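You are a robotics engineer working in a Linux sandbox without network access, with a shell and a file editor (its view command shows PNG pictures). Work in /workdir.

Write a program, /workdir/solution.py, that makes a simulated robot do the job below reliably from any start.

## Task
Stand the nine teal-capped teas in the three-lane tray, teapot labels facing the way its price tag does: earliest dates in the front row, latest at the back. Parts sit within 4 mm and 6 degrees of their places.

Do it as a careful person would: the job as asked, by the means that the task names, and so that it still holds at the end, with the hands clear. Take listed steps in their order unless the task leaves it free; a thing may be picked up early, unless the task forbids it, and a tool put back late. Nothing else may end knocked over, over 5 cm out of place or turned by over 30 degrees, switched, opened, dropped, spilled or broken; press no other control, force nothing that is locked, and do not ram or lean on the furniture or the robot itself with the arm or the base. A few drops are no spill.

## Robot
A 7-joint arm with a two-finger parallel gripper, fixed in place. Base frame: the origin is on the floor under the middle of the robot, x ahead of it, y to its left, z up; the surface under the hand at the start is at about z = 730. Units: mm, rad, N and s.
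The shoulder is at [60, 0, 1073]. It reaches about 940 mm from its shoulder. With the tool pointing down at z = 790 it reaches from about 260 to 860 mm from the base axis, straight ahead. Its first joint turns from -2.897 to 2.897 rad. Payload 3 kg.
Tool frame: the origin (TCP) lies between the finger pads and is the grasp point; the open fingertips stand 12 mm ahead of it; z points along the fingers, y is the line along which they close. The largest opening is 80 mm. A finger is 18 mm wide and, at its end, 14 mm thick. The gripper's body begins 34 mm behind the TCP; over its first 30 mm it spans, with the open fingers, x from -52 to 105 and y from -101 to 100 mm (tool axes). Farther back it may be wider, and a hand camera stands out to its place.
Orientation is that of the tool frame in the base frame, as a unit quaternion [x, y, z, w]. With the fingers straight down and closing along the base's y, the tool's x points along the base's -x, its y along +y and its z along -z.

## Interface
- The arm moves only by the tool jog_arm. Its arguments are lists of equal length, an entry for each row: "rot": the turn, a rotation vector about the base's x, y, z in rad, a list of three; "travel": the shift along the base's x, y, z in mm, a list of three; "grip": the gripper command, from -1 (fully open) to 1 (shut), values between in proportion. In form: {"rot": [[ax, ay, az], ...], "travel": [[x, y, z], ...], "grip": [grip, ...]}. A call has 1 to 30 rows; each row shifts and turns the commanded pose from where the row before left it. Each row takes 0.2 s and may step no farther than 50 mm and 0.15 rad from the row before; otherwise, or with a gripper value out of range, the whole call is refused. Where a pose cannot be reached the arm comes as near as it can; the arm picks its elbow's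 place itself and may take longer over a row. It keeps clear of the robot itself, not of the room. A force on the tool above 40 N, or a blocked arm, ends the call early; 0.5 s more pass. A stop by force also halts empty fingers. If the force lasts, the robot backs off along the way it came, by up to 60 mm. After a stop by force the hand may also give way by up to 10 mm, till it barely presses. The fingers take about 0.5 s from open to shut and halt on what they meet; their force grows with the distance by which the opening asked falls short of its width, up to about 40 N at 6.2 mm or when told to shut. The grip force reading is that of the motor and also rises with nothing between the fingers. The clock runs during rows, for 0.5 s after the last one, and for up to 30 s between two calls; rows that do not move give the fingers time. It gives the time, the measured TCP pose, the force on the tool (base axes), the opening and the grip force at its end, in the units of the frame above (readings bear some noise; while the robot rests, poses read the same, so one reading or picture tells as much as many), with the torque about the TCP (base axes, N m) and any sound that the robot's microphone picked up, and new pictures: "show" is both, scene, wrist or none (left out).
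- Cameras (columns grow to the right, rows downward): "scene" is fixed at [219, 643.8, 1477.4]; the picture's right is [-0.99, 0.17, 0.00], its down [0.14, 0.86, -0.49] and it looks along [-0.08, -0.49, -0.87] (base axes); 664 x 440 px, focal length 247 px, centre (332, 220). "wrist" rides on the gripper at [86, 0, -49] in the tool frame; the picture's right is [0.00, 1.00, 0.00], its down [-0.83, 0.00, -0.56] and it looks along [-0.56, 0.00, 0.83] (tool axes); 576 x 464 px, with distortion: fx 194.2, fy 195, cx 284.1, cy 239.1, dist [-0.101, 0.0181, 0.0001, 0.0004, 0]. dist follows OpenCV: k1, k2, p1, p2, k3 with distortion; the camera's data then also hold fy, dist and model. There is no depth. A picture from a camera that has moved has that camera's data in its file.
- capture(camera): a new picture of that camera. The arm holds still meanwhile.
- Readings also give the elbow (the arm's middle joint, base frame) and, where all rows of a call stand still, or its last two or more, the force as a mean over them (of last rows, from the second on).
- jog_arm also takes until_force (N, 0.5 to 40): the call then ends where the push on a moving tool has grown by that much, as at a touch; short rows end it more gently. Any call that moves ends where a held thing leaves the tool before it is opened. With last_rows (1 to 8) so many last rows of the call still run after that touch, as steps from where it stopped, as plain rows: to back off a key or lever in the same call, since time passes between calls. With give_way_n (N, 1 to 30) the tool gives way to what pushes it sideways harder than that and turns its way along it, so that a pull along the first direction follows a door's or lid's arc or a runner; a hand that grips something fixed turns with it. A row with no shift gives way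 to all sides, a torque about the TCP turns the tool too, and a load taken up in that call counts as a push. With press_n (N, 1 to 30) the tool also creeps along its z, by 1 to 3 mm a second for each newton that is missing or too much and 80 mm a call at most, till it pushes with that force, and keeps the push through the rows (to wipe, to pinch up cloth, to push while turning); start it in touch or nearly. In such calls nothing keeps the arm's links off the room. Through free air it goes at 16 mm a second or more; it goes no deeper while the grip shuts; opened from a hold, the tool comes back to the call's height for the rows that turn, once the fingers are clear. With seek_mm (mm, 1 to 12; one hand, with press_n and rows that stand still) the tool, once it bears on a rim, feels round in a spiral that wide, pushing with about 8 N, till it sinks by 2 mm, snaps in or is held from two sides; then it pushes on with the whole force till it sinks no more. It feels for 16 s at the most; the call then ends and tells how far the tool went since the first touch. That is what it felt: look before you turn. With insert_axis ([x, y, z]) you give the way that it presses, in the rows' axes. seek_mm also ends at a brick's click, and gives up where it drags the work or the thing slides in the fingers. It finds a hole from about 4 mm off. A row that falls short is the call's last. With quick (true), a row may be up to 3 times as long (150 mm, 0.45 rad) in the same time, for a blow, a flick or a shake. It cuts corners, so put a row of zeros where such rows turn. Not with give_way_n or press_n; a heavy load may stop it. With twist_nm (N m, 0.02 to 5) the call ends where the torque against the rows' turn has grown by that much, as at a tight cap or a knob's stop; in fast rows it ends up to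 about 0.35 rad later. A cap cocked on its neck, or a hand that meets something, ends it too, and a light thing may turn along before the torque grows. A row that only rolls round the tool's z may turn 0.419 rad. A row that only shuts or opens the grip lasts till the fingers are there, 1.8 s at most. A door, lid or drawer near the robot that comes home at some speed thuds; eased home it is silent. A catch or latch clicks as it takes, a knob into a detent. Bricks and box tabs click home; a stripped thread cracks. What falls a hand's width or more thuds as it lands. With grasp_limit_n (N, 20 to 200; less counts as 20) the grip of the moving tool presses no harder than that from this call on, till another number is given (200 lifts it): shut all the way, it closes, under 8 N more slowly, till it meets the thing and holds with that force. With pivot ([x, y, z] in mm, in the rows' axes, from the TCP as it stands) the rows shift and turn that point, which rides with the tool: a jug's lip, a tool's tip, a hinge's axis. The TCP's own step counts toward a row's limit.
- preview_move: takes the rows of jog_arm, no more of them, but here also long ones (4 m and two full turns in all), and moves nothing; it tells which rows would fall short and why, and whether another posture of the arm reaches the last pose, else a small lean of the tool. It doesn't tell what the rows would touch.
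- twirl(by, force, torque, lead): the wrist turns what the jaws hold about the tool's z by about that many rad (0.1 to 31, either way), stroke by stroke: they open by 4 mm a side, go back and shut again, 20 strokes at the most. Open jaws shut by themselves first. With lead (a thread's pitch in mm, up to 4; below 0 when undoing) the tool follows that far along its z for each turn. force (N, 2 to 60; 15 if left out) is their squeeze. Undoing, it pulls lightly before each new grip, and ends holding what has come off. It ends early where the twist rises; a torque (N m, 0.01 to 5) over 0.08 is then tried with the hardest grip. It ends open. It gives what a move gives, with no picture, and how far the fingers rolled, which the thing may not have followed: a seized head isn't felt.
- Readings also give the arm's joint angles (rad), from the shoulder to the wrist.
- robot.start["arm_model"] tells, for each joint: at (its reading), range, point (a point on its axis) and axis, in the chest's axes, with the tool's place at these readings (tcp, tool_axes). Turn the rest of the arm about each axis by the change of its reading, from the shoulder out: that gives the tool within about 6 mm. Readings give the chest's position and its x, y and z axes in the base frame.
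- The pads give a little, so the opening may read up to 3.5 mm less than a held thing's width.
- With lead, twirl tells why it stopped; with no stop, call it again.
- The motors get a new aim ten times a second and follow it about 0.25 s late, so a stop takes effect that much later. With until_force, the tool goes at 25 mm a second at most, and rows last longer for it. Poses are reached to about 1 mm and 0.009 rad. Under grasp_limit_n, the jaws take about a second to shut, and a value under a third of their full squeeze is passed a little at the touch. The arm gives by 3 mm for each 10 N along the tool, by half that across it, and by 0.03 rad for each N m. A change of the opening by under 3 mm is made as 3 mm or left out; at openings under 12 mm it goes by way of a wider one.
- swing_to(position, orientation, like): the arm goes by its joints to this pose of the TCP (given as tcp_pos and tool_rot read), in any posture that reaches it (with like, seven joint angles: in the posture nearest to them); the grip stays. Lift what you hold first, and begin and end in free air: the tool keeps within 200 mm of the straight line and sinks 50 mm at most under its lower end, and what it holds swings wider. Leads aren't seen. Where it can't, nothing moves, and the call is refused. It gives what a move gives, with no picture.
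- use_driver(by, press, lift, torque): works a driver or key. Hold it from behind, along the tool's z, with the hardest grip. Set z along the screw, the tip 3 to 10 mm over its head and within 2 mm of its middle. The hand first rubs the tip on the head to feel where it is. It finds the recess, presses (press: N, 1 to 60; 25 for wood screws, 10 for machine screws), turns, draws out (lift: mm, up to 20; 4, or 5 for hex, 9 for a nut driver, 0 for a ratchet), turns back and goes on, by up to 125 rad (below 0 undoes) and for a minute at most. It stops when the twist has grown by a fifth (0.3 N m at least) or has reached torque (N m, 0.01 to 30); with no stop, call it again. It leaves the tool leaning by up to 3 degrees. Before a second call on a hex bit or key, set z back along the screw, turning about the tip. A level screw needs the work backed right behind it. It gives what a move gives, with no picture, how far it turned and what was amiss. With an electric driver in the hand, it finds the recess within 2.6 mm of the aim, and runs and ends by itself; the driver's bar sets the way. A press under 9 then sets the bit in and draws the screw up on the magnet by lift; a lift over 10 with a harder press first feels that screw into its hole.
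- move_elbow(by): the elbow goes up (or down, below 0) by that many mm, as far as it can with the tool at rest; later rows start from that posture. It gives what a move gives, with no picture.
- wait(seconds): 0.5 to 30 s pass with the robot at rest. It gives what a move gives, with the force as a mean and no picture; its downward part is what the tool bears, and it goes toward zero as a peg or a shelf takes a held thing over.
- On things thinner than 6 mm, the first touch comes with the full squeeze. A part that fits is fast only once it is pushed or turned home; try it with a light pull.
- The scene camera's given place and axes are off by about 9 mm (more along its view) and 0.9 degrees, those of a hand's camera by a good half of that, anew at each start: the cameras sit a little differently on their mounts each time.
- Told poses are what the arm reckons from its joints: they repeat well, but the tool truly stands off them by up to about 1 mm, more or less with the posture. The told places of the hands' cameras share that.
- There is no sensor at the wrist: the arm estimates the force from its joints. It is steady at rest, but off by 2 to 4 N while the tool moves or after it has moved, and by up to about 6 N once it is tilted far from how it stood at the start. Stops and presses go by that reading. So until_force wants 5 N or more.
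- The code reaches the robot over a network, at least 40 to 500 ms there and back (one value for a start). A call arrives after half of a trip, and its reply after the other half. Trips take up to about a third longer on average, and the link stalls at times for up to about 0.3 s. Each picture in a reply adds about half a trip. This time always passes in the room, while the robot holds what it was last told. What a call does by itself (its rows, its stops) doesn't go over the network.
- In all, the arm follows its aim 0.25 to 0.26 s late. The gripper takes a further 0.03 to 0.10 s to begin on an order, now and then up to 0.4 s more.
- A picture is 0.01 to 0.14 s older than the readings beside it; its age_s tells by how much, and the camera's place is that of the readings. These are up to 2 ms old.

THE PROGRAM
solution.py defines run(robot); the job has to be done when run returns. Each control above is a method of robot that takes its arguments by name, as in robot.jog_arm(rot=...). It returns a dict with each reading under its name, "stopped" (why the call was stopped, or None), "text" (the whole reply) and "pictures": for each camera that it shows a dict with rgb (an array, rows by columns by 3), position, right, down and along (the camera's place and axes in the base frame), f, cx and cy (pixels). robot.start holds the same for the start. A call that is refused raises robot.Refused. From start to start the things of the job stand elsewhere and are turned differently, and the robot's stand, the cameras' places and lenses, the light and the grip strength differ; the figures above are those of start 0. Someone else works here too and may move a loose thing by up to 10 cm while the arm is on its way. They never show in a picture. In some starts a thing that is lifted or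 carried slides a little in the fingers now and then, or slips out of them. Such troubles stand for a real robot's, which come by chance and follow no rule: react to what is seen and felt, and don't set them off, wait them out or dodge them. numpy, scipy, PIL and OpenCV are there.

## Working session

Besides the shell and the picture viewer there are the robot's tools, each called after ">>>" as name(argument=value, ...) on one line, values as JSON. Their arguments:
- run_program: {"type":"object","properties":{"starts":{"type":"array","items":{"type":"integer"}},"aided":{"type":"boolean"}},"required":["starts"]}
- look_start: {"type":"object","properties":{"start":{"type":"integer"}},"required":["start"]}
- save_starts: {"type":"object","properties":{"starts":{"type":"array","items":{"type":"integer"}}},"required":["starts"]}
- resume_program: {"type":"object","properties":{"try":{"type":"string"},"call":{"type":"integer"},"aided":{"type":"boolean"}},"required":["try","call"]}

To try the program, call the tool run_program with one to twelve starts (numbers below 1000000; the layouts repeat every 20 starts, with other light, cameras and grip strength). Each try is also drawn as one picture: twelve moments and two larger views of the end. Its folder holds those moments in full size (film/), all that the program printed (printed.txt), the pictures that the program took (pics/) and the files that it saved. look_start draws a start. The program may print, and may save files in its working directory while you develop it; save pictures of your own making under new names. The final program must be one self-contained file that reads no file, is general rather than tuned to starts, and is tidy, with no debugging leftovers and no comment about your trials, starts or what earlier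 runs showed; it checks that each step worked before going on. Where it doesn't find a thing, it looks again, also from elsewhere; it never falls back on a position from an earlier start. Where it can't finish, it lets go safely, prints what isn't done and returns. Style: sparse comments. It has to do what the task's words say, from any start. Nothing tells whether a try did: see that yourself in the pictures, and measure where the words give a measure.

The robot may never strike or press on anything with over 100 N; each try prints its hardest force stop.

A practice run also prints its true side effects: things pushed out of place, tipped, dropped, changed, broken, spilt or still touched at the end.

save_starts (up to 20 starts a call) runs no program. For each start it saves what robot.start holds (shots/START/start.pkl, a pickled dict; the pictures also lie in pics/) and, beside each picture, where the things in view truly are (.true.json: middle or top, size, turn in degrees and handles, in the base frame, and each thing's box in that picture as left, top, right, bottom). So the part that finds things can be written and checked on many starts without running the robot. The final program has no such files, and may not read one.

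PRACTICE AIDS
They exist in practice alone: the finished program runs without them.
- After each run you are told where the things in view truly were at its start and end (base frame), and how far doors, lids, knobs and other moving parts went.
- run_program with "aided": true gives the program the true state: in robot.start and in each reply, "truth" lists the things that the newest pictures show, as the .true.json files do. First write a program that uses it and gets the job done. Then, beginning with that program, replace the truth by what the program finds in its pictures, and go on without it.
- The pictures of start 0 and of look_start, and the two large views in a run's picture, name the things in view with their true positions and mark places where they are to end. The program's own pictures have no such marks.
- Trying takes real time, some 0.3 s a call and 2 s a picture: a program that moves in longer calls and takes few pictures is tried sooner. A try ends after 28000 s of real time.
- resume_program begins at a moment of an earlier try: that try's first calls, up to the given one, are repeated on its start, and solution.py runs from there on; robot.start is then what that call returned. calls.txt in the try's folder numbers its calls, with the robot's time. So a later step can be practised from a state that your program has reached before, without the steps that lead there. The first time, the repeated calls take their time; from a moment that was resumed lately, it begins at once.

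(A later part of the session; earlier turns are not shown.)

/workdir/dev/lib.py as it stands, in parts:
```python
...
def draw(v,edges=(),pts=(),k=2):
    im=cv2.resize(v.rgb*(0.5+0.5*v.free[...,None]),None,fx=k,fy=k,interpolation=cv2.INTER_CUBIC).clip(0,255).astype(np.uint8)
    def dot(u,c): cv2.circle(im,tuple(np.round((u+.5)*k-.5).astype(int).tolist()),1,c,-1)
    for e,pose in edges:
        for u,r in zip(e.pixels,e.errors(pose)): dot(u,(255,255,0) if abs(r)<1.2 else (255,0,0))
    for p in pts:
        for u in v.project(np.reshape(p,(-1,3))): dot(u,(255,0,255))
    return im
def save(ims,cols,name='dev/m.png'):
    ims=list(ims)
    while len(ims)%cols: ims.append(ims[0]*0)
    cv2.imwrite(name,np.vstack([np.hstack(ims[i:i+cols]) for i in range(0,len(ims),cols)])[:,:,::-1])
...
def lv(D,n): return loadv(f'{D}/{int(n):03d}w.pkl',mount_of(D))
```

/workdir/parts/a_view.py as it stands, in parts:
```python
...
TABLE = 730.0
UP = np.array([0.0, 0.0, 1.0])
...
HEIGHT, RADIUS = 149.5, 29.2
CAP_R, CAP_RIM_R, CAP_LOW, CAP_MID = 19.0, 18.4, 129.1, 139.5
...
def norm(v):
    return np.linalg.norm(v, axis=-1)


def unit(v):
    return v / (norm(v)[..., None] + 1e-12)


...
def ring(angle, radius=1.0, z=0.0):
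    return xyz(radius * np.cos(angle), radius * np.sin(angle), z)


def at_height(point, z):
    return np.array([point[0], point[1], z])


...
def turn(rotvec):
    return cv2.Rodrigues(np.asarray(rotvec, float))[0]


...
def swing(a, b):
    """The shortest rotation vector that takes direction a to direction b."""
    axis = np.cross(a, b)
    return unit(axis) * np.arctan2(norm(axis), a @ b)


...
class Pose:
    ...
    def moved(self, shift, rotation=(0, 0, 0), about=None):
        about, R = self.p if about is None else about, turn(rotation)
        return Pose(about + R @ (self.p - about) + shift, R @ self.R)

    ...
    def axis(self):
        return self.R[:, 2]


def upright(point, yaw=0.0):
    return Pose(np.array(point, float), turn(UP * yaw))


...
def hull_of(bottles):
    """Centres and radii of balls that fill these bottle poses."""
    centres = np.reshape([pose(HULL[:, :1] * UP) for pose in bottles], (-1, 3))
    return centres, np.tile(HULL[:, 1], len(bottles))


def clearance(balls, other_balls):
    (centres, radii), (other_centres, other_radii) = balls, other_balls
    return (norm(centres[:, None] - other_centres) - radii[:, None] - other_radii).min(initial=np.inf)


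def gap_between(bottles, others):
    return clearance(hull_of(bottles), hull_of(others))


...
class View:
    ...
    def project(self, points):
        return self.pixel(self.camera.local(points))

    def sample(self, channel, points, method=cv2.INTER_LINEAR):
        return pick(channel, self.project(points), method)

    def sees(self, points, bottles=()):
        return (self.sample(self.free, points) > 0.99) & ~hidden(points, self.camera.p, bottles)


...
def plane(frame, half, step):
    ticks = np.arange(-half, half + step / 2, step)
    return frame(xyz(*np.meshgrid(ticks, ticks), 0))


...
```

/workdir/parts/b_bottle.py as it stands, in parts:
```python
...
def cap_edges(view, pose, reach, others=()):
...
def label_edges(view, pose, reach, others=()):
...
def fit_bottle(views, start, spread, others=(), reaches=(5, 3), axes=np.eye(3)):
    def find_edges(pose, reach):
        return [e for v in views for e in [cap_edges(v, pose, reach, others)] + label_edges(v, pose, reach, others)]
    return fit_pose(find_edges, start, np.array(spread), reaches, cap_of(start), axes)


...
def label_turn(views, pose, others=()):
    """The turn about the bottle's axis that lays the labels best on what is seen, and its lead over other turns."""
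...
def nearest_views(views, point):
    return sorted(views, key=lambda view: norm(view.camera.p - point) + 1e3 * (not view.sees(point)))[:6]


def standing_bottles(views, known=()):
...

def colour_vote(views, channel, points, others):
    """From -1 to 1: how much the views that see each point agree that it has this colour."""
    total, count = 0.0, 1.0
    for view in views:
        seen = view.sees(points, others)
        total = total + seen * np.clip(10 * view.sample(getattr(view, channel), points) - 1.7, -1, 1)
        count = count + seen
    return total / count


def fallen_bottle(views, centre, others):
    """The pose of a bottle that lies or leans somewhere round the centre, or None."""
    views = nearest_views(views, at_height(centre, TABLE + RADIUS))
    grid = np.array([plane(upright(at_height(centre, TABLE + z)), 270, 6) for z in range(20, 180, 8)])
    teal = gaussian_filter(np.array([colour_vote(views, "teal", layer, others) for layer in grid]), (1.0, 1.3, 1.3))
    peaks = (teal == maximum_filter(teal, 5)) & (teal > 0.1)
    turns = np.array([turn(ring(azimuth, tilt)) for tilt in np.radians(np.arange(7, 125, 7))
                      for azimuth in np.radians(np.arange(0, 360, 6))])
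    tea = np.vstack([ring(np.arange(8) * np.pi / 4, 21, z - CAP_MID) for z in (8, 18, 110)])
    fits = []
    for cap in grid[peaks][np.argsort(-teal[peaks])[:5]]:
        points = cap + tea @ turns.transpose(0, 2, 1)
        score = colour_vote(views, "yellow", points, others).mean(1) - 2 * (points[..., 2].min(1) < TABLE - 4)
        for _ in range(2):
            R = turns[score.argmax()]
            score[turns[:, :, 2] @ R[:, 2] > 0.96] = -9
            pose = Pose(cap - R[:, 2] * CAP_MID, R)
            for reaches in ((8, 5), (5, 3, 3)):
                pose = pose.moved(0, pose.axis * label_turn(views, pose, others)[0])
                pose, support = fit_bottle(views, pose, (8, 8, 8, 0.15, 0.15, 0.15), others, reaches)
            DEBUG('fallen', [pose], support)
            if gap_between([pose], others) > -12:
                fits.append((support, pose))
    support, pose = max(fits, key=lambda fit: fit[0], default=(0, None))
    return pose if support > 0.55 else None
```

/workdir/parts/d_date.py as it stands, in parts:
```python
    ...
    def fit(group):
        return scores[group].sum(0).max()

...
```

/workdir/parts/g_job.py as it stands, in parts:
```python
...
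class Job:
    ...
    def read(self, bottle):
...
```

View /workdir/dev/m.png

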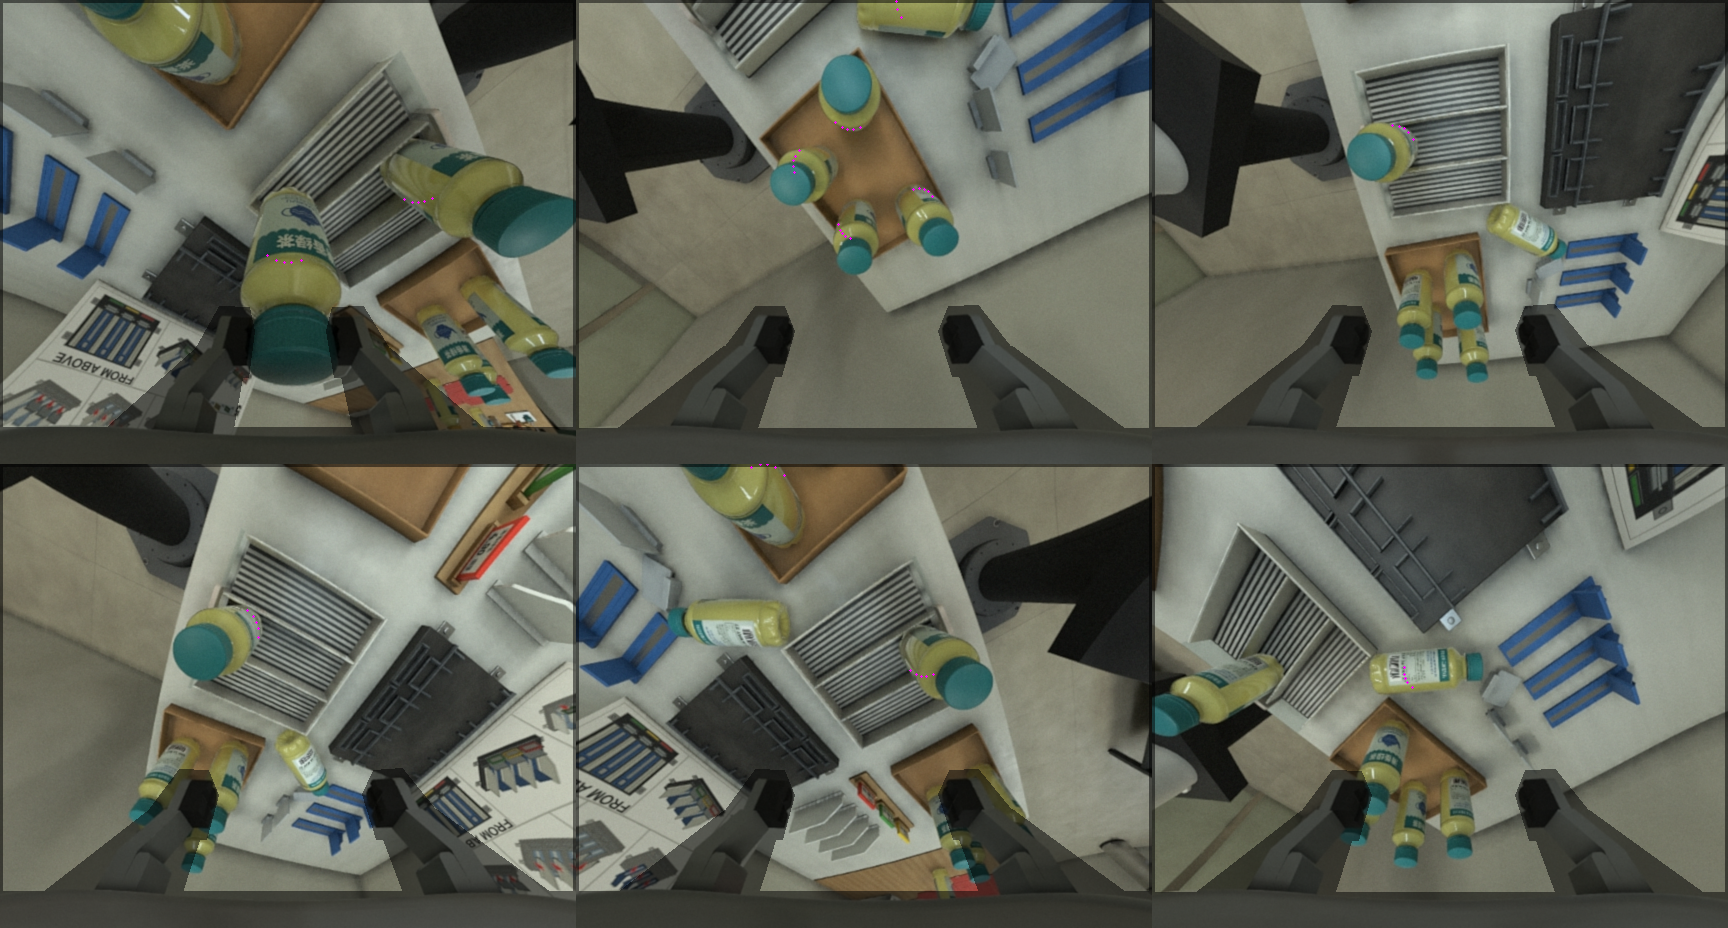

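```bash
cd /workdir && sed -n 640,800p runs/009_start25/log.txt | grep -v "# glide\|# standing" | cut -c1-240
```

```text
  # fallen <[429.2 259.6 812.2] yaw -169.8 tilt 0.5 ERR [ 0.2 -0.4  0.2] -159.8 t0> 0.73
  # fallen <[701.7 285.3 758.6] yaw 9.9 tilt 89.7 ERR [18.7  4.3  0.6] -89.1 t90> 0.58
  # fallen <[708.  286.1 756.1] yaw -4.8 tilt 99.9 ERR [25.   5.1 -1.9] -103.8 t90> 0.42
287 swing_to 678.5 [703.5, 286.0, 965.4] [ 0.82  0.63 -0.53  1.53  0.46  1.06  1.63] [1.7, -1.6, 1.5] 79.9 
288 jog_arm 680.0 [703.5, 286.0, 965.4] [ 0.82  0.63 -0.53  1.53  0.46  1.06  1.63] [1.6, -1.6, 1.5] 79.9 
289 PIC 86 wrist [('front stop', [801.0, 254.0, 736.0], -108.0, 99)] cpu 82
290 swing_to 684.1 [703.1, 285.2, 965.4] [ 0.47  0.64 -0.07  1.39  0.02  1.21 -0.21] [1.3, -1.0, 1.7] 79.9 
291 jog_arm 685.5 [703.1, 285.3, 965.5] [ 0.47  0.64 -0.07  1.39  0.02  1.21 -0.21] [1.5, -1.0, 1.8] 79.9 
292 PIC 87 wrist [] cpu 82
293 swing_to 689.9 [703.2, 285.8, 964.4] [ 0.42  0.55  0.02  1.59 -0.1   0.95 -2.23] [2.0, -0.3, 0.9] 79.9 
294 jog_arm 691.4 [703.3, 285.7, 964.4] [ 0.42  0.55  0.02  1.59 -0.1   0.95 -2.23] [2.0, -0.4, 0.9] 79.9 
295 PIC 88 wrist [] cpu 82
  # fallen <[631.3 154.5 806.8] yaw 168.5 tilt 0.3 ERR [ 1.3 -0.5 -0.2] 0.5 t0> 0.97
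  # fallen <[617.8 127.6 813.6] yaw -11.7 tilt 25.9 ERR [-12.2 -27.4   6.6] -179.7 t0> 0.49
  # fallen <[429.  259.8 811.7] yaw -9.6 tilt 0.1 ERR [ 0.  -0.2 -0.3] 0.4 t0> 0.88
  # fallen <[386.  246.4 825.5] yaw -148.3 tilt 40.9 ERR [-43.  -13.6  13.5] -138.3 t0> 0.59
  # fallen <[599.5  95.9 811.7] yaw -81.4 tilt 23.4 ERR [ 4.5 27.9  4.7] -149.4 t0> 0.35
  # fallen <[595.7  67.7 806.4] yaw 67.7 tilt 0.1 ERR [ 0.7 -0.3 -0.6] -0.3 t0> 0.96
  # fallen <[753.1  45.6 807.3] yaw -16.4 tilt 0.4 ERR [1.1 0.6 0.3] 0.6 t0> 0.94
  # fallen <[696.6  79.9 866.8] yaw 133.1 tilt 84.8 ERR [-55.4  34.9  59.8] 150.1 t0> 0.20
  # fallen <[639.   50.9 845.7] yaw -53.4 tilt 67.4 ERR [ 44.  -17.1  38.7] -121.4 t0> 0.22
  # fallen <[670.4   1.  807. ] yaw 128.1 tilt 0.8 ERR [0.4 0.  0. ] 0.1 t0> 0.96
  # found <[631.  154.6 807. ] yaw 167.9 tilt 0.0 ERR [ 1.  -0.4 -0. ] -0.1 t0>
      <[596.1  68.  807.1] yaw 68.2 tilt 0.0 ERR [ 1.1 -0.   0.1] 0.2 t0>
      <[429.4 260.3 812.1] yaw -9.7 tilt 0.0 ERR [0.4 0.3 0.1] 0.3 t0>
      <[264.6 556.3 807. ] yaw 34.4 tilt 0.0 ERR [ 0.6  0.3 -0. ] 0.4 t0>
      <[752.8  45.2 807. ] yaw -17.2 tilt 0.0 ERR [0.8 0.2 0. ] -0.2 t0>
      <[670.3   0.8 806.8] yaw 127.7 tilt 0.0 ERR [ 0.3 -0.2 -0.2] -0.3 t0>
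      <[204.6 477.9 807.5] yaw 134.8 tilt 0.0 ERR [0.6 0.9 0.5] -0.2 t0>
      <[195.4 615.4 807.1] yaw 159.4 tilt 0.0 ERR [0.4 0.4 0.1] 0.4 t0>
      <[701.7 285.3 758.6] yaw 9.9 tilt 89.7 ERR [18.7  4.3  0.6] -89.1 t90> <[473.2 303.1 738.7] -44.98>
  # plans [(10.7, 65, 1.57), (11.0, 65, 1.57), (10.8, 45, 1.57), (11.8, 45, 1.57), (10.7, 85, 1.57), (11.0, 85, 1.57)]
296 swing_to 700.9 [264.4, 556.3, 964.7] [ 1.2   0.25  0.02  2.03 -0.    0.86 -0.52] [1.9, -2.1, 0.6] 79.9 
297 jog_arm 702.4 [264.8, 556.4, 964.8] [ 1.2   0.25  0.02  2.03 -0.    0.86 -0.52] [1.9, -2.0, 0.5] 79.9 
298 jog_arm 703.9 [264.8, 556.4, 964.8] [ 1.2   0.25  0.02  2.03 -0.    0.86 -0.52] [1.8, -2.0, 0.4] 58.0 
299 jog_arm 705.9 [264.2, 556.4, 922.6] [ 1.2   0.32  0.02  2.05 -0.01  0.77 -0.52] [1.1, 0.4, 0.4] 58.0 
300 PIC 89 wrist [] cpu 88
  # confirm <[264.3 556.4 806.7] yaw 34.6 tilt 0.0 ERR [ 0.3  0.4 -0.3] 0.6 t0> 0.94 [-0.3  0.1 -0.3] 0.20
301 jog_arm 709.0 [264.3, 555.8, 872.6] [ 1.19  0.41  0.03  2.07 -0.02  0.66 -0.51] [1.0, -1.2, 0.4] 58.0 
302 jog_arm 711.0 [264.3, 555.7, 872.5] [ 1.19  0.41  0.03  2.07 -0.02  0.66 -0.51] [1.4, -1.1, 0.4] 39.6 
303 jog_arm 713.2 [264.8, 556.2, 923.5] [ 1.18  0.32  0.04  2.05 -0.02  0.77 -0.51] [0.6, -1.0, -2.6] 39.6 
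304 PIC 90 wrist [('teal-capped tea bottle', [264.0, 556.0, 858.0], 34.0, 0)] cpu 88
  # in_hand <[264.4 556.8 857.8] yaw 34.4 tilt 0.1 ERR [ 0.4  0.8 -0.2] 0.4 t0> 0.96 [-0.7  0.2 -0.3] [-0.1  0.2  0.3]
  # route []
305 jog_arm 717.5 [469.7, 391.2, 923.9] [ 0.89  0.25 -0.13  2.15  0.05  0.74 -1.01] [1.0, -1.0, -2.5] 39.6 
306 PIC 91 wrist [('teal-capped tea bottle', [469.0, 391.0, 858.0], 34.0, 0)] cpu 88
  # in_hand <[469.6 392.  858.3] yaw 33.5 tilt 0.2 ERR [0.6 1.  0.3] -0.5 t0> 0.87 [-0.7  0.1 -0.4] [ 0.2 -0.2  0.9]
307 jog_arm 719.5 [470.1, 391.3, 924.1] [ 0.89  0.25 -0.13  2.15  0.05  0.74 -1.03] [1.5, -0.6, -1.5] 39.6 
308 jog_arm 723.4 [470.6, 390.6, 877.9] [ 0.87  0.34 -0.11  2.16  0.06  0.64 -1.04] [1.2, -1.8, -0.5] 39.6 stopped in row 15: the force on the tool changed by as much as was ask
309 PIC 92 wrist [('teal-capped tea bottle', [470.0, 391.0, 812.0], 35.0, 0)] cpu 88
  # in_hand <[470.6 391.4 812.3] yaw 34.0 tilt 0.1 ERR [0.6 0.4 0.3] -1.0 t0> 0.75 [-0.8 -0.  -0.4] [0.  0.2 0.4]
  # touch [ 1.1 -0.2  0.6] [-0.  -0.1 -0.4]
310 jog_arm 725.5 [470.6, 390.7, 878.0] [ 0.87  0.34 -0.11  2.16  0.06  0.64 -1.04] [1.9, -1.2, 2.3] 57.6 
311 jog_arm 727.7 [470.0, 391.1, 928.3] [ 0.87  0.25 -0.11  2.15  0.04  0.75 -1.02] [1.7, -1.0, 0.6] 57.6 
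312 PIC 93 wrist [] cpu 88
  # confirm <[470.2 391.5 811.7] yaw 36.0 tilt 0.0 ERR [ 0.2  0.5 -0.3] 1.0 t0> 0.87 [-0.7  0.1 -0.5] 2.00
313 jog_arm 730.3 [470.1, 390.7, 965.1] [ 0.87  0.18 -0.11  2.13  0.03  0.83 -1.01] [1.7, -0.3, 0.2] 57.6 
314 swing_to 732.1 [203.9, 477.9, 964.7] [ 1.11  0.    0.16  2.36 -0.    0.78 -0.55] [1.4, -1.2, 0.4] 57.6 
315 jog_arm 733.6 [204.4, 477.6, 964.9] [ 1.11  0.    0.16  2.36  0.    0.78 -0.55] [1.4, -1.0, 0.4] 57.6 
316 jog_arm 734.9 [204.4, 477.6, 964.9] [ 1.11  0.    0.16  2.36  0.    0.78 -0.55] [1.4, -1.0, 0.5] 57.6 
317 jog_arm 736.9 [204.3, 478.0, 923.5] [ 1.11  0.09  0.17  2.39 -0.02  0.67 -0.54] [1.5, -1.0, 0.6] 57.6 
318 PIC 94 wrist [] cpu 88
  # confirm <[204.3 478.  806.9] yaw 135.0 tilt 0.0 ERR [ 0.3  1.  -0.1] -0.0 t0> 0.94 [-0.3  0.2 -0.6] 0.20
319 jog_arm 740.1 [204.4, 478.0, 873.4] [ 1.11  0.2   0.17  2.4  -0.06  0.55 -0.51] [0.6, -1.4, 0.3] 57.6 
320 jog_arm 741.6 [204.4, 478.0, 873.5] [ 1.11  0.2   0.17  2.4  -0.06  0.55 -0.51] [0.5, -1.3, 0.3] 39.2 
321 jog_arm 743.9 [203.9, 478.1, 924.7] [ 1.09  0.08  0.18  2.39 -0.02  0.68 -0.53] [2.3, -2.8, -2.4] 39.2 
322 PIC 95 wrist [('teal-capped tea bottle', [203.0, 477.0, 858.0], 135.0, 0)] cpu 88
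  # in_hand <[203.3 478.1 858. ] yaw 135.4 tilt 0.5 ERR [0.3 1.1 0. ] 0.4 t0> 0.92 [-0.1  0.1  0.7] [-0.3 -0.1 -0.6]
  # route []
323 jog_arm 748.0 [383.6, 306.5, 924.8] [ 0.81 -0.06 -0.05  2.57 -0.02  0.63 -1.05] [0.3, -0.5, -3.0] 39.2 
324 PIC 96 wrist [('teal-capped tea bottle', [383.0, 306.0, 859.0], 134.0, 1)] cpu 88
  # in_hand <[383.8 306.4 858.5] yaw 133.5 tilt 0.6 ERR [ 0.8  0.4 -0.5] -0.5 t1> 0.86 [-0.6  0.2  0.3] [0.3 0.4 1.5]
325 jog_arm 750.1 [384.4, 306.2, 924.8] [ 0.81 -0.06 -0.06  2.57  0.    0.63 -1.09] [1.3, -1.9, -3.4] 39.2 
326 jog_arm 754.0 [384.7, 306.3, 878.7] [ 0.8   0.06 -0.05  2.58  0.02  0.49 -1.1 ] [0.2, -2.1, 0.1] 39.2 stopped in row 15: the force on the tool changed by as much as was ask
327 PIC 97 wrist [('teal-capped tea bottle', [384.0, 306.0, 812.0], 134.0, 0)] cpu 89
  # in_hand <[385.  306.5 812.1] yaw 133.4 tilt 0.4 ERR [1.  0.5 0.1] -0.6 t0> 0.80 [-0.2  0.1  0.6] [0.3 0.2 1. ]
  # touch [1.1 0.3 0.5] [-0.  -0.4 -1.3]
328 jog_arm 756.1 [384.8, 306.3, 878.7] [ 0.8   0.06 -0.05  2.58  0.02  0.49 -1.1 ] [0.4, -2.1, 1.4] 58.0 
329 jog_arm 758.5 [384.0, 305.8, 928.6] [ 0.8  -0.07 -0.04  2.57  0.    0.64 -1.09] [1.9, -2.3, 1.4] 58.0 
330 PIC 98 wrist [] cpu 89
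  # confirm <[384.6 306.3 812.2] yaw 134.2 tilt 0.0 ERR [0.6 0.3 0.2] 0.2 t0> 0.90 [-0.8 -0.2  0.1] 0.70
331 jog_arm 761.1 [384.3, 306.1, 964.7] [ 0.79 -0.14 -0.04  2.54  0.    0.74 -1.08] [0.9, -1.6, -0.6] 58.0 
332 swing_to 764.1 [196.2, 615.4, 965.4] [ 1.37  0.35 -0.02  1.87  0.01  0.91 -0.21] [0.1, -1.4, 1.2] 58.0 
333 jog_arm 766.4 [195.3, 615.8, 965.3] [ 1.37  0.35 -0.02  1.87  0.01  0.91 -0.21] [0.2, -1.3, 1.9] 58.0 
334 jog_arm 767.6 [195.3, 615.8, 965.3] [ 1.37  0.35 -0.02  1.87  0.01  0.91 -0.21] [0.3, -1.3, 1.9] 58.0 
335 jog_arm 769.5 [195.1, 615.3, 922.9] [ 1.36  0.42 -0.01  1.9   0.    0.83 -0.21] [1.6, -1.6, 1.2] 58.0 
336 PIC 99 wrist [('shelf divider', [410.0, 778.0, 760.0], -45.0, 0)] cpu 89
  # confirm <[195.3 616.  806.6] yaw 159.6 tilt 0.0 ERR [ 0.3  1.  -0.4] 0.6 t0> 0.91 [-0.1  0.6 -0.5] 0.20
337 jog_arm 772.7 [194.9, 615.6, 873.0] [ 1.35  0.5   0.    1.91  0.    0.73 -0.21] [0.7, -2.1, 0.5] 58.0 
338 jog_arm 774.2 [195.0, 615.4, 872.3] [ 1.35  0.5   0.    1.91  0.    0.73 -0.21] [2.0, -2.9, 1.9] 39.6 
339 jog_arm 776.1 [195.3, 616.1, 923.8] [ 1.34  0.42  0.01  1.9  -0.    0.82 -0.2 ] [0.0, -1.9, 0.7] 0.0 stopped in row 6: the held thing left the tool; the commanded pose is 
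  # TROUBLE stopped in row 6: the held thing left the tool; the commanded pose is now the measured one
340 jog_arm 777.8 [195.1, 616.0, 923.7] [ 1.34  0.42  0.01  1.9  -0.    0.82 -0.2 ] [-0.4, -2.0, 0.5] 58.0 
341 jog_arm 779.9 [195.1, 615.8, 965.0] [ 1.34  0.35  0.02  1.87 -0.01  0.91 -0.2 ] [3.1, -1.0, 0.9] 58.0 
342 jog_arm 781.3 [195.1, 615.8, 964.8] [ 1.34  0.35  0.02  1.87 -0.01  0.91 -0.2 ] [3.2, -1.0, 0.9] 79.9 
343 swing_to 784.6 [662.2, 66.7, 1004.8] [ 0.26  0.24 -0.19  1.93  0.18  0.98  1.45] [1.0, -2.0, 1.9] 79.9 
344 jog_arm 786.1 [662.3, 66.8, 1004.8] [ 0.26  0.24 -0.19  1.93  0.18  0.98  1.45] [1.0, -2.0, 1.6] 79.9 
345 PIC 100 wrist [] cpu 89
346 swing_to 790.5 [662.4, 67.1, 1004.6] [ 0.18  0.28 -0.05  1.85 -0.04  1.1  -0.49] [2.2, -1.8, 0.4] 79.9 
347 jog_arm 791.9 [662.4, 67.0, 1004.5] [ 0.18  0.28 -0.05  1.85 -0.04  1.1  -0.49] [2.1, -1.6, 0.4] 79.9 
348 PIC 101 wrist [] cpu 89
349 swing_to 796.4 [662.5, 67.2, 1004.7] [ 0.1   0.2   0.02  2.01 -0.08  0.84 -2.56] [1.1, -2.3, 1.0] 79.9 
350 jog_arm 797.8 [662.5, 67.0, 1004.7] [ 0.1   0.2   0.02  2.01 -0.08  0.85 -2.56] [1.1, -2.6, 0.7] 79.9 
351 PIC 102 wrist [] cpu 89
352 swing_to 804.9 [478.0, 308.3, 1004.7] [ 0.49 -0.    0.12  2.26  0.13  0.89  1.48] [1.4, -2.6, -0.1] 79.9 
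353 jog_arm 806.4 [478.2, 308.2, 1004.6] [ 0.49 -0.    0.12  2.26  0.13  0.89  1.48] [1.4, -2.6, -0.1] 79.9 
354 PIC 103 wrist [] cpu 89
355 swing_to 810.7 [478.9, 308.0, 1005.0] [ 0.48  0.04  0.17  2.18 -0.06  1.01 -0.47] [2.8, -1.7, 2.3] 79.9 
356 jog_arm 812.1 [478.9, 308.0, 1005.0] [ 0.48  0.04  0.17  2.18 -0.06  1.01 -0.46] [2.8, -1.7, 2.4] 79.9 
357 PIC 104 wrist [] cpu 89
358 swing_to 816.6 [478.6, 307.8, 1005.0] [ 0.46 -0.04  0.18  2.32 -0.06  0.78 -2.56] [2.1, -1.2, 1.5] 79.9 
359 jog_arm 818.0 [478.7, 307.7, 1005.1] [ 0.46 -0.04  0.18  2.32 -0.06  0.78 -2.56] [2.1, -1.3, 1.5] 79.9 
360 PIC 105 wrist [] cpu 89
361 swing_to 825.1 [195.2, 616.7, 1005.2] [ 1.42  0.31 -0.1   1.82  0.15  1.02  1.47] [1.7, -1.4, -0.8] 79.9 
362 jog_arm 826.6 [195.3, 616.6, 1005.3] [ 1.42  0.31 -0.1   1.82  0.15  1.02  1.47] [1.8, -1.4, -0.8] 79.9 
363 PIC 106 wrist [] cpu 89
364 swing_to 830.8 [195.5, 616.6, 1005.1] [ 1.32  0.36  0.05  1.74 -0.07  1.14 -0.47] [1.0, -1.4, 1.4] 79.9 
365 jog_arm 832.3 [195.5, 616.6, 1005.3] [ 1.32  0.36  0.05  1.74 -0.07  1.14 -0.47] [1.2, -1.4, 1.3] 79.9 
366 PIC 107 wrist [] cpu 89
367 swing_to 836.7 [195.5, 616.9, 1005.0] [ 1.28  0.27  0.09  1.91 -0.1   0.88 -2.55] [0.7, -1.8, 0.7] 79.9 
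368 jog_arm 838.2 [195.3, 617.0, 1005.1] [ 1.28  0.27  0.09  1.91 -0.1   0.88 -2.54] [0.8, -1.7, 0.7] 79.9 
369 PIC 108 wrist [] cpu 89
```

```bash
cd /workdir && python - <<'E'
import re
p='parts/b_bottle.py';s=open(p).read()
s=s.replace('''    peaks = (teal == maximum_filter(teal, 5)) & (teal > 0.1)
''','''    peaks = (teal == maximum_filter(teal, 5)) & (teal > 0.1)
    caps = [cap for cap in grid[peaks][np.argsort(-teal[peaks])] if clearance((cap[None], np.zeros(1)), hull_of(others)) > 12]
''').replace("for cap in grid[peaks][np.argsort(-teal[peaks])[:5]]:","for cap in caps[:5]:")
open(p,'w').write(s)
E
cat > dev/t10.py <<'E'
exec(open('dev/lib.py').read())
V='-v' in sys.argv
def DEBUG(*a):
    if V and a[0]!='standing': print('   #',*[ (x[0](UP*73).round(1),x[0].axis.round(2)) if isinstance(x,list) and isinstance(x[0],Pose) else x for x in a])
import os
cases=[('009_start22',range(15,28),(385,328,795)),('009_start22',range(80,93),(492,134,790)),('009_start25',range(26,39),(332,412,781)),('009_start25',range(67,80),(683,281,758)),('009_start25',range(67,89),(683,281,758)),('009_start28',range(38,51),(331,472,762)),('008_start2',range(66,76),(378,451,758))]
ims=[]
for D,ns,c in cases:
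    D='runs/'+D;c=np.array(c,float)
    vs=[lv(D,n) for n in ns if os.path.exists(f'{D}/{n:03d}w.pkl')]
    st=standing_bottles(vs)
    for sh in ([0,0,0],[100,-100,0],[-100,100,0]):
        t=time.time();p=fallen_bottle(vs,c+sh,st)
        print(D,len(vs),len(st),sh,None if p is None else ((p(UP*73)-c).round(1),p.axis.round(2)),round(time.time()-t,1))
        if sh[0]==0:
            v=nearest_views(vs,c)[0]
            im=draw(v,[(e,p) for e in [cap_edges(v,p,3,st)]+label_edges(v,p,3,st)] if p else [],k=3)
            u=np.clip(v.project(c)*3,[300,300],[576*3-300,464*3-300]).astype(int);ims.append(im[u[1]-300:u[1]+300,u[0]-300:u[0]+300])
save(ims,4)
E
python dev/t10.py
```

```text
runs/009_start22 12 8 [0, 0, 0] (array([-1. , -0.1,  0.1]), array([ 0.56, -0.81, -0.17])) 4.5
runs/009_start22 12 8 [100, -100, 0] (array([-1.3, -0.2, -0.1]), array([ 0.57, -0.81, -0.16])) 2.5
runs/009_start22 12 8 [-100, 100, 0] (array([-0.7, -0.1,  0. ]), array([ 0.56, -0.81, -0.17])) 2.5
runs/009_start22 12 8 [0, 0, 0] None 1.9
runs/009_start22 12 8 [100, -100, 0] None 0.6
runs/009_start22 12 8 [-100, 100, 0] None 2.3
runs/009_start25 12 8 [0, 0, 0] (array([0.6, 1. , 0.3]), array([ 0.57, -0.76, -0.32])) 1.7
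runs/009_start25 12 8 [100, -100, 0] (array([0.5, 0.8, 0.3]), array([ 0.57, -0.76, -0.32])) 4.8
runs/009_start25 12 8 [-100, 100, 0] (array([0.7, 1.2, 0.4]), array([ 0.57, -0.76, -0.32])) 1.5
runs/009_start25 12 8 [0, 0, 0] None 1.8
runs/009_start25 12 8 [100, -100, 0] (array([ 0.3,  0.5, -0.2]), array([ 0.99,  0.16, -0.01])) 1.7
runs/009_start25 12 8 [-100, 100, 0] None 2.7
runs/009_start25 21 8 [0, 0, 0] (array([ 0.2,  0.5, -0.2]), array([ 0.99,  0.15, -0.01])) 1.3
runs/009_start25 21 8 [100, -100, 0] (array([ 0.2,  0.6, -0.5]), array([ 0.99,  0.15, -0.01])) 1.8
runs/009_start25 21 8 [-100, 100, 0] (array([ 0.5,  0.3, -0.4]), array([ 0.99,  0.16, -0.01])) 4.7
runs/009_start28 12 8 [0, 0, 0] (array([ 0.1, -0.7, -0.2]), array([-0.94,  0.35, -0.02])) 3.0
runs/009_start28 12 8 [100, -100, 0] (array([ 0.5, -0.6,  0.2]), array([-0.94,  0.35, -0.02])) 3.3
runs/009_start28 12 8 [-100, 100, 0] (array([ 0.1, -0.4, -0.1]), array([-0.94,  0.35, -0.01])) 3.4
runs/008_start2 9 8 [0, 0, 0] (array([ 0.2,  1.2, -0.4]), array([ 0.13, -0.99, -0.01])) 1.4
runs/008_start2 9 8 [100, -100, 0] (array([-0.1,  1. , -0.3]), array([ 0.14, -0.99, -0.  ])) 1.9
runs/008_start2 9 8 [-100, 100, 0] (array([ 0.2,  1.2, -0.4]), array([ 0.13, -0.99, -0.01])) 1.4
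```

View /workdir/dev/m.png

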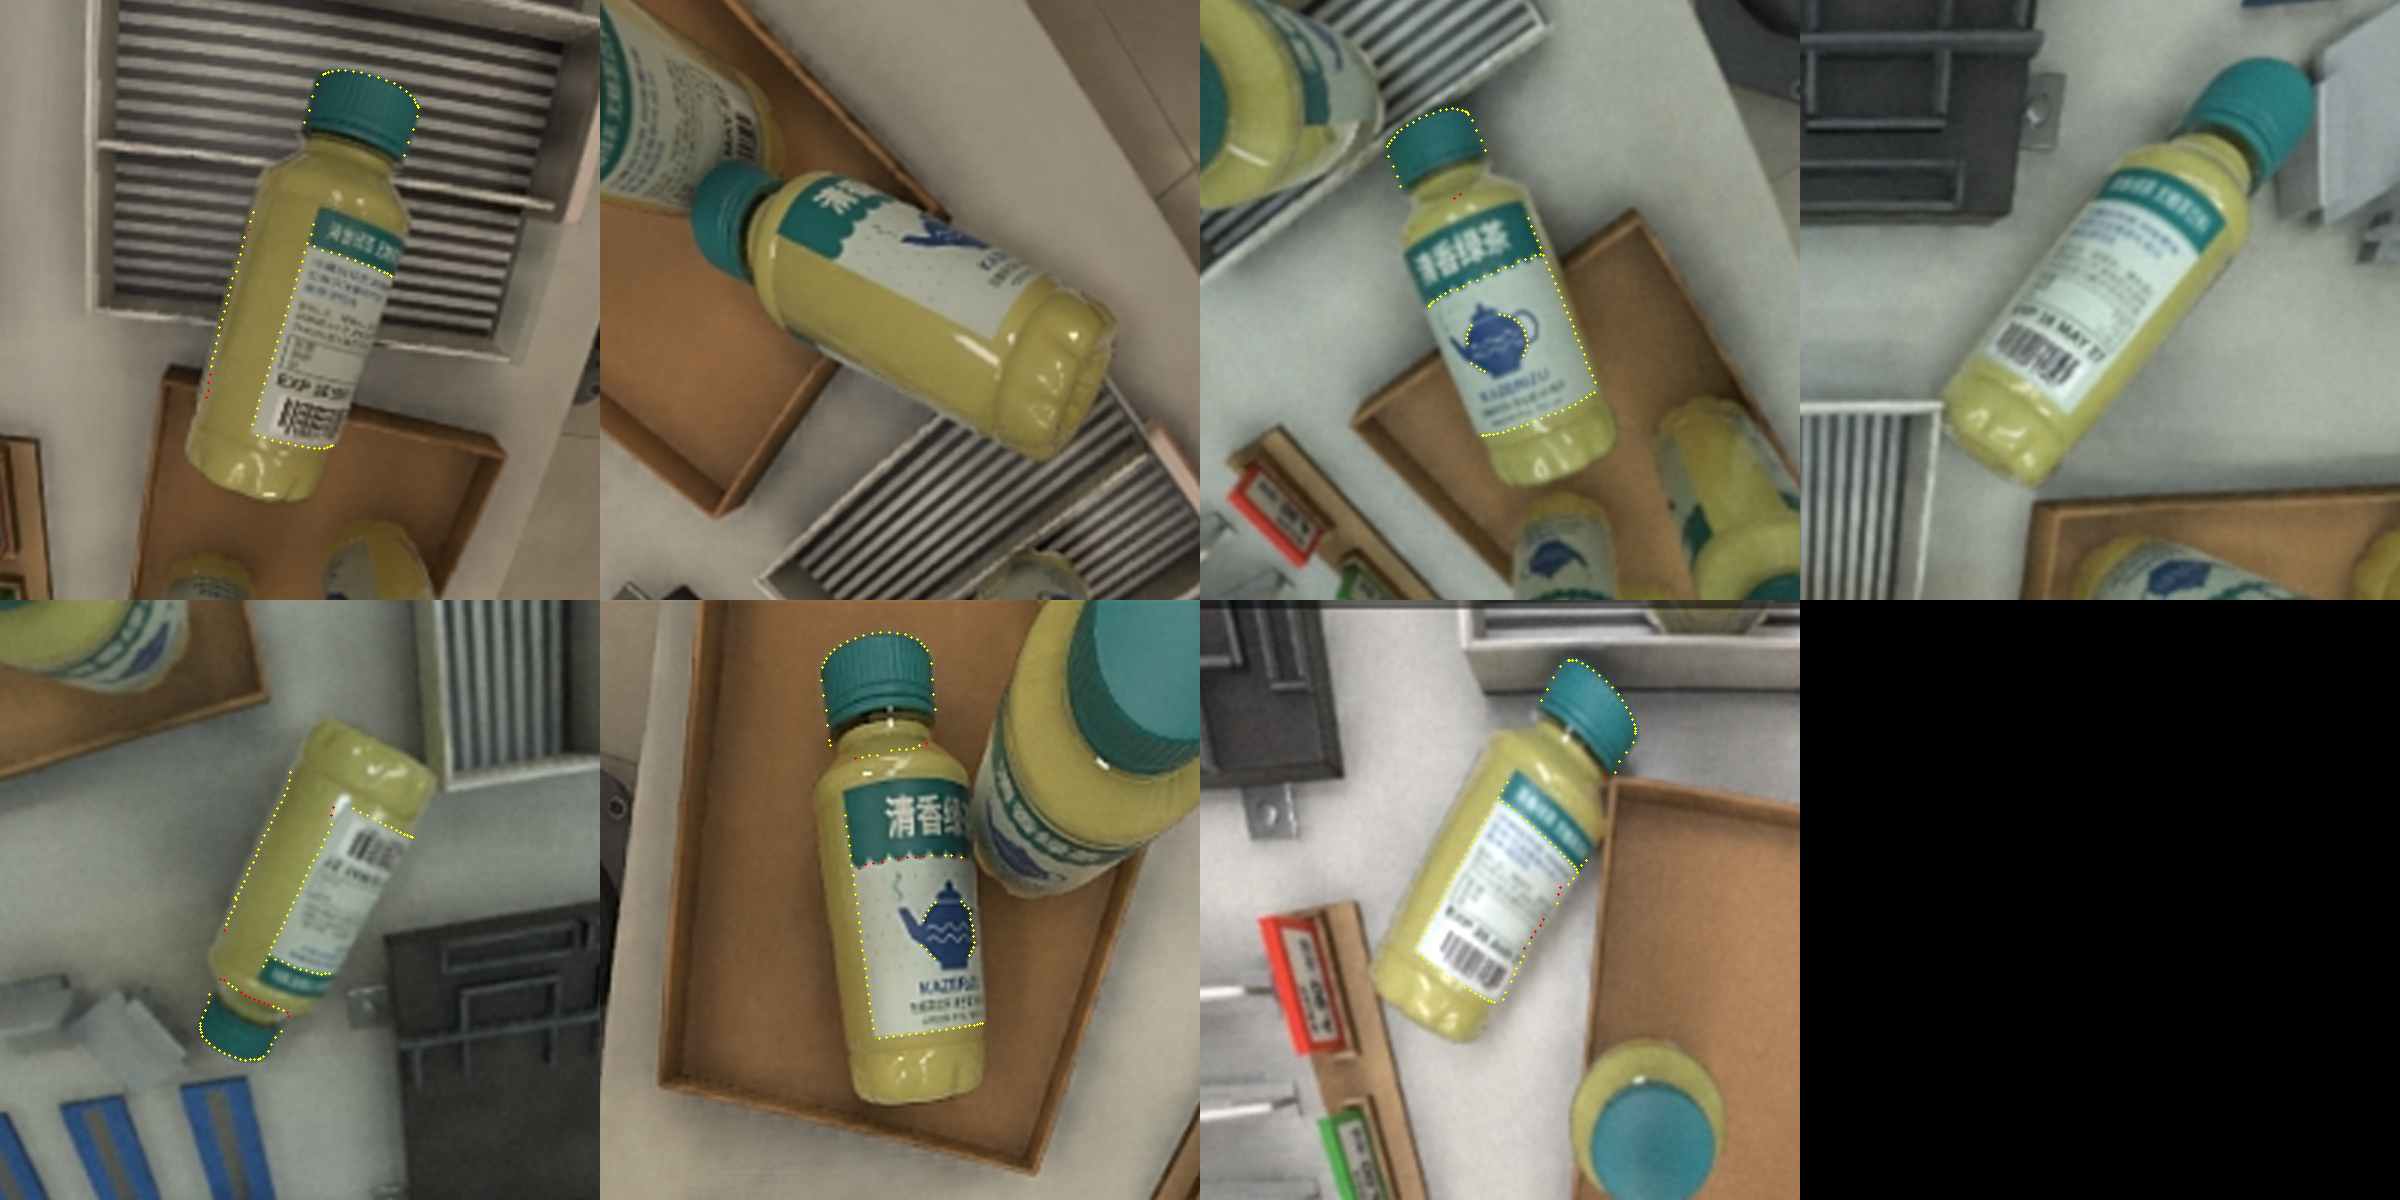

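```bash
cd /workdir && python - <<'E'
p='parts/b_bottle.py';s=open(p).read()
s=s[:s.index('def colour_vote')]+'''def colour_vote(view, channel, points, others):
    """1 where a point shows this colour, -1 where it does not, 0 where it is out of sight."""
    return view.sees(points, others) * np.clip(10 * view.sample(channel, points) - 1.7, -1, 1)


def likeness(views, cap, axes, others):
    """For each axis, how well the views show a teal cap and band and the yellow tea where these belong."""
    zones = (("teal", ((134, 19), (145, 19), (99, 29))), ("yellow", ((6, 27), (19, 29), (111, 26), (118, 20))))
    score = 0
    for view in views:
        across = unit(np.cross(axes, view.camera.p - cap))
        outward = np.cross(across, axes)[:, None] * 0.8 + across[:, None] * np.array([[-0.6], [0.6]])
        for colour, rings in zones:
            points = np.hstack([cap + (z - CAP_MID) * axes[:, None] + radius * outward for z, radius in rings])
            score += colour_vote(view, getattr(view, colour), points, others).sum(1)
    return score


def fallen_bottle(views, centre, others):
    """The pose of a bottle that lies or leans somewhere round the centre, or None."""
    views = nearest_views(views, at_height(centre, TABLE + RADIUS))
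    grid = np.array([plane(upright(at_height(centre, TABLE + z)), 270, 7) for z in range(20, 180, 7)])
    teal = np.array([np.mean([colour_vote(view, view.teal, layer, others) for view in views], 0) for layer in grid])
    teal = gaussian_filter(teal, 0.8)
    spots = grid[teal > 0.1][np.argsort(-teal[teal > 0.1])]
    axes = np.vstack([ring(np.radians(np.arange(0, 360, 7.5)), np.sin(tilt), np.cos(tilt))
                      for tilt in np.radians(np.arange(6, 125, 7))])
    guesses = []
    while len(spots) and len(guesses) < 80:
        cap, spots = spots[0], spots[norm(spots - spots[0]) > 11]
        if clearance((cap[None], np.zeros(1)), hull_of(others)) > 3:
            possible = axes[cap[2] - CAP_MID * axes[:, 2] > TABLE - 4]
            scores = likeness(views, cap, possible, others)
            axis = possible[scores.argmax()]
            guesses.append((scores.max(), Pose(cap - CAP_MID * axis, turn(swing(UP, axis)))))
    fits = []
    for score, pose in sorted(guesses, key=lambda guess: -guess[0])[:5]:
        for reaches in ((8, 5), (5, 3, 3)):
            pose = pose.moved(0, pose.axis * label_turn(views, pose, others)[0])
            pose, support = fit_bottle(views, pose, (8, 8, 8, 0.15, 0.15, 0.15), others, reaches)
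        DEBUG('fallen', [pose], support, score, len(guesses))
        if gap_between([pose], others) > -12:
            fits.append((support, pose))
    support, pose = max(fits, key=lambda fit: fit[0], default=(0, None))
    return pose if support > 0.6 else None

'''
open(p,'w').write(s)
E
python dev/t10.py -v | cut -c1-170 | awk 'NR<=42 || !/#/'
```

```text
   # fallen (array([584.2,  85.8, 808.3]), array([-0.01,  0.02,  1.  ])) 0.9064748201438849 24.514301 80
   # fallen (array([584.2,  85.8, 808.3]), array([-0.01,  0.02,  1.  ])) 0.9064748201438849 23.638845 80
   # fallen (array([584.2,  85.8, 808.3]), array([-0.01,  0.02,  1.  ])) 0.9064748201438849 21.722698 80
   # fallen (array([384. , 328. , 795.1]), array([ 0.56, -0.81, -0.17])) 0.7798295454545454 21.550531 80
   # fallen (array([584.2,  85.8, 808.3]), array([-0.01,  0.02,  1.  ])) 0.9064748201438849 21.368256 80
runs/009_start22 12 8 [0, 0, 0] (array([-1. , -0. ,  0.1]), array([ 0.56, -0.81, -0.17])) 5.7
   # fallen (array([383.7, 327.8, 794.9]), array([ 0.57, -0.81, -0.16])) 0.8373702422145328 35.816097 47
   # fallen (array([270.4, 481.1, 807. ]), array([0.01, 0.  , 1.  ])) 0.8838475499092558 23.251488 47
   # fallen (array([383.7, 327.8, 794.9]), array([ 0.57, -0.81, -0.16])) 0.8373702422145328 21.11757 47
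   # fallen (array([383.7, 327.8, 794.9]), array([ 0.57, -0.81, -0.16])) 0.8373702422145328 17.394753 47
   # fallen (array([383.7, 327.8, 794.9]), array([ 0.57, -0.81, -0.16])) 0.8373702422145328 15.51313 47
runs/009_start22 12 8 [100, -100, 0] (array([-1.3, -0.2, -0.1]), array([ 0.57, -0.81, -0.16])) 4.2
   # fallen (array([384.3, 327.9, 795. ]), array([ 0.56, -0.81, -0.17])) 0.7806563039723662 16.128387 43
   # fallen (array([388.4, 321.1, 791.8]), array([ 0.52, -0.84,  0.18])) 0.38475499092558985 13.535406 43
   # fallen (array([387.9, 322.4, 794.6]), array([ 0.54, -0.82,  0.17])) 0.3740875912408759 10.686238 43
   # fallen (array([384.3, 327.9, 795. ]), array([ 0.56, -0.81, -0.17])) 0.7806563039723662 10.220066 43
   # fallen (array([384.3, 327.9, 795. ]), array([ 0.56, -0.81, -0.17])) 0.7806563039723662 7.5892982 43
runs/009_start22 12 8 [-100, 100, 0] (array([-0.7, -0.1,  0. ]), array([ 0.56, -0.81, -0.17])) 4.1
   # fallen (array([490.8, 133.8, 789.9]), array([ 0.93, -0.29, -0.22])) 0.8034528552456839 26.406406 36
   # fallen (array([490.8, 133.8, 789.9]), array([ 0.93, -0.29, -0.22])) 0.8034528552456839 22.91601 36
   # fallen (array([494.3, 133.2, 788.9]), array([ 0.96, -0.28, -0.05])) 0.5107238605898123 17.668018 36
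   # fallen (array([617.7,  63. , 865.5]), array([ 0.72, -0.5 ,  0.48])) 0.2892857142857143 16.887316 36
   # fallen (array([614.6,  67.1, 866.7]), array([ 0.73, -0.47,  0.5 ])) 0.2581699346405229 11.345123 36
runs/009_start22 12 8 [0, 0, 0] (array([-1.2, -0.2, -0.1]), array([ 0.93, -0.29, -0.22])) 3.7
   # fallen (array([490.9, 133.8, 789.5]), array([ 0.93, -0.29, -0.21])) 0.8257686676427526 32.230854 27
   # fallen (array([490.9, 133.8, 789.6]), array([ 0.93, -0.29, -0.21])) 0.8272327964860908 20.411938 27
   # fallen (array([436.8, 266.8, 812.4]), array([-0.  , -0.01,  1.  ])) 0.888268156424581 14.575913 27
   # fallen (array([490.9, 133.8, 789.5]), array([ 0.93, -0.29, -0.21])) 0.8257686676427526 11.432797 27
   # fallen (array([471.1, 299.7, 831.8]), array([0.11, 0.12, 0.99])) 0.3667953667953668 4.139168 27
runs/009_start22 12 8 [100, -100, 0] (array([-1.1, -0.2, -0.4]), array([ 0.93, -0.29, -0.21])) 3.3
   # fallen (array([490.7, 133.8, 790.1]), array([ 0.93, -0.29, -0.22])) 0.7780713342140027 26.285547 74
   # fallen (array([490.8, 133.8, 790.1]), array([ 0.93, -0.29, -0.22])) 0.7845744680851063 25.439959 74
   # fallen (array([585. ,  85.4, 807.4]), array([ 0.01, -0.  ,  1.  ])) 0.8201438848920863 23.239056 74
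   # fallen (array([585. ,  85.4, 807.4]), array([ 0.01, -0.  ,  1.  ])) 0.8240574506283662 17.250061 74
   # fallen (array([173.1, 460.6, 808.6]), array([ 0.03, -0.01,  1.  ])) 0.9552845528455285 17.037006 74
runs/009_start22 12 8 [-100, 100, 0] (array([-1.2, -0.2,  0.1]), array([ 0.93, -0.29, -0.22])) 4.7
   # fallen (array([332.6, 413. , 781.3]), array([ 0.57, -0.76, -0.32])) 0.8182897862232779 38.450867 51
   # fallen (array([332.6, 413. , 781.3]), array([ 0.57, -0.76, -0.32])) 0.8182897862232779 30.83829 51
   # fallen (array([332.2, 411.6, 774.1]), array([ 0.58, -0.82,  0.05])) 0.3046875 24.242613 51
   # fallen (array([332.6, 413. , 781.3]), array([ 0.57, -0.76, -0.32])) 0.8171021377672208 14.216522 51
   # fallen (array([332.6, 413. , 781.3]), array([ 0.57, -0.76, -0.32])) 0.8171021377672208 13.940838 51
runs/009_start25 12 8 [0, 0, 0] (array([0.6, 1. , 0.3]), array([ 0.57, -0.76, -0.32])) 3.1
runs/009_start25 12 8 [100, -100, 0] (array([0.5, 0.8, 0.3]), array([ 0.57, -0.76, -0.32])) 4.5
runs/009_start25 12 8 [-100, 100, 0] None 2.8
runs/009_start25 12 8 [0, 0, 0] None 5.4
runs/009_start25 12 8 [100, -100, 0] (array([ 0.3,  0.5, -0.3]), array([ 0.99,  0.16, -0.01])) 4.0
runs/009_start25 12 8 [-100, 100, 0] (array([0.3, 0.4, 0. ]), array([ 0.99,  0.16, -0.01])) 4.5
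runs/009_start25 21 8 [0, 0, 0] (array([ 0.3,  0.5, -0.3]), array([ 0.99,  0.15, -0.01])) 3.7
runs/009_start25 21 8 [100, -100, 0] (array([ 0.2,  0.6, -0.5]), array([ 0.99,  0.15, -0.01])) 2.7
runs/009_start25 21 8 [-100, 100, 0] (array([ 0.5,  0.3, -0.4]), array([ 0.99,  0.16, -0.01])) 2.4
runs/009_start28 12 8 [0, 0, 0] (array([ 0.1, -0.7, -0.2]), array([-0.94,  0.35, -0.02])) 3.9
runs/009_start28 12 8 [100, -100, 0] (array([ 0.5, -0.6,  0.2]), array([-0.94,  0.35, -0.02])) 3.2
runs/009_start28 12 8 [-100, 100, 0] (array([ 0.1, -0.4, -0.1]), array([-0.94,  0.35, -0.01])) 2.6
runs/008_start2 9 8 [0, 0, 0] (array([ 0.2,  1.2, -0.4]), array([ 0.13, -0.99, -0.01])) 3.9
runs/008_start2 9 8 [100, -100, 0] (array([-0.1,  1. , -0.3]), array([ 0.14, -0.99, -0.  ])) 4.9
runs/008_start2 9 8 [-100, 100, 0] (array([ 0.2,  1.2, -0.4]), array([ 0.13, -0.99, -0.01])) 3.8
```

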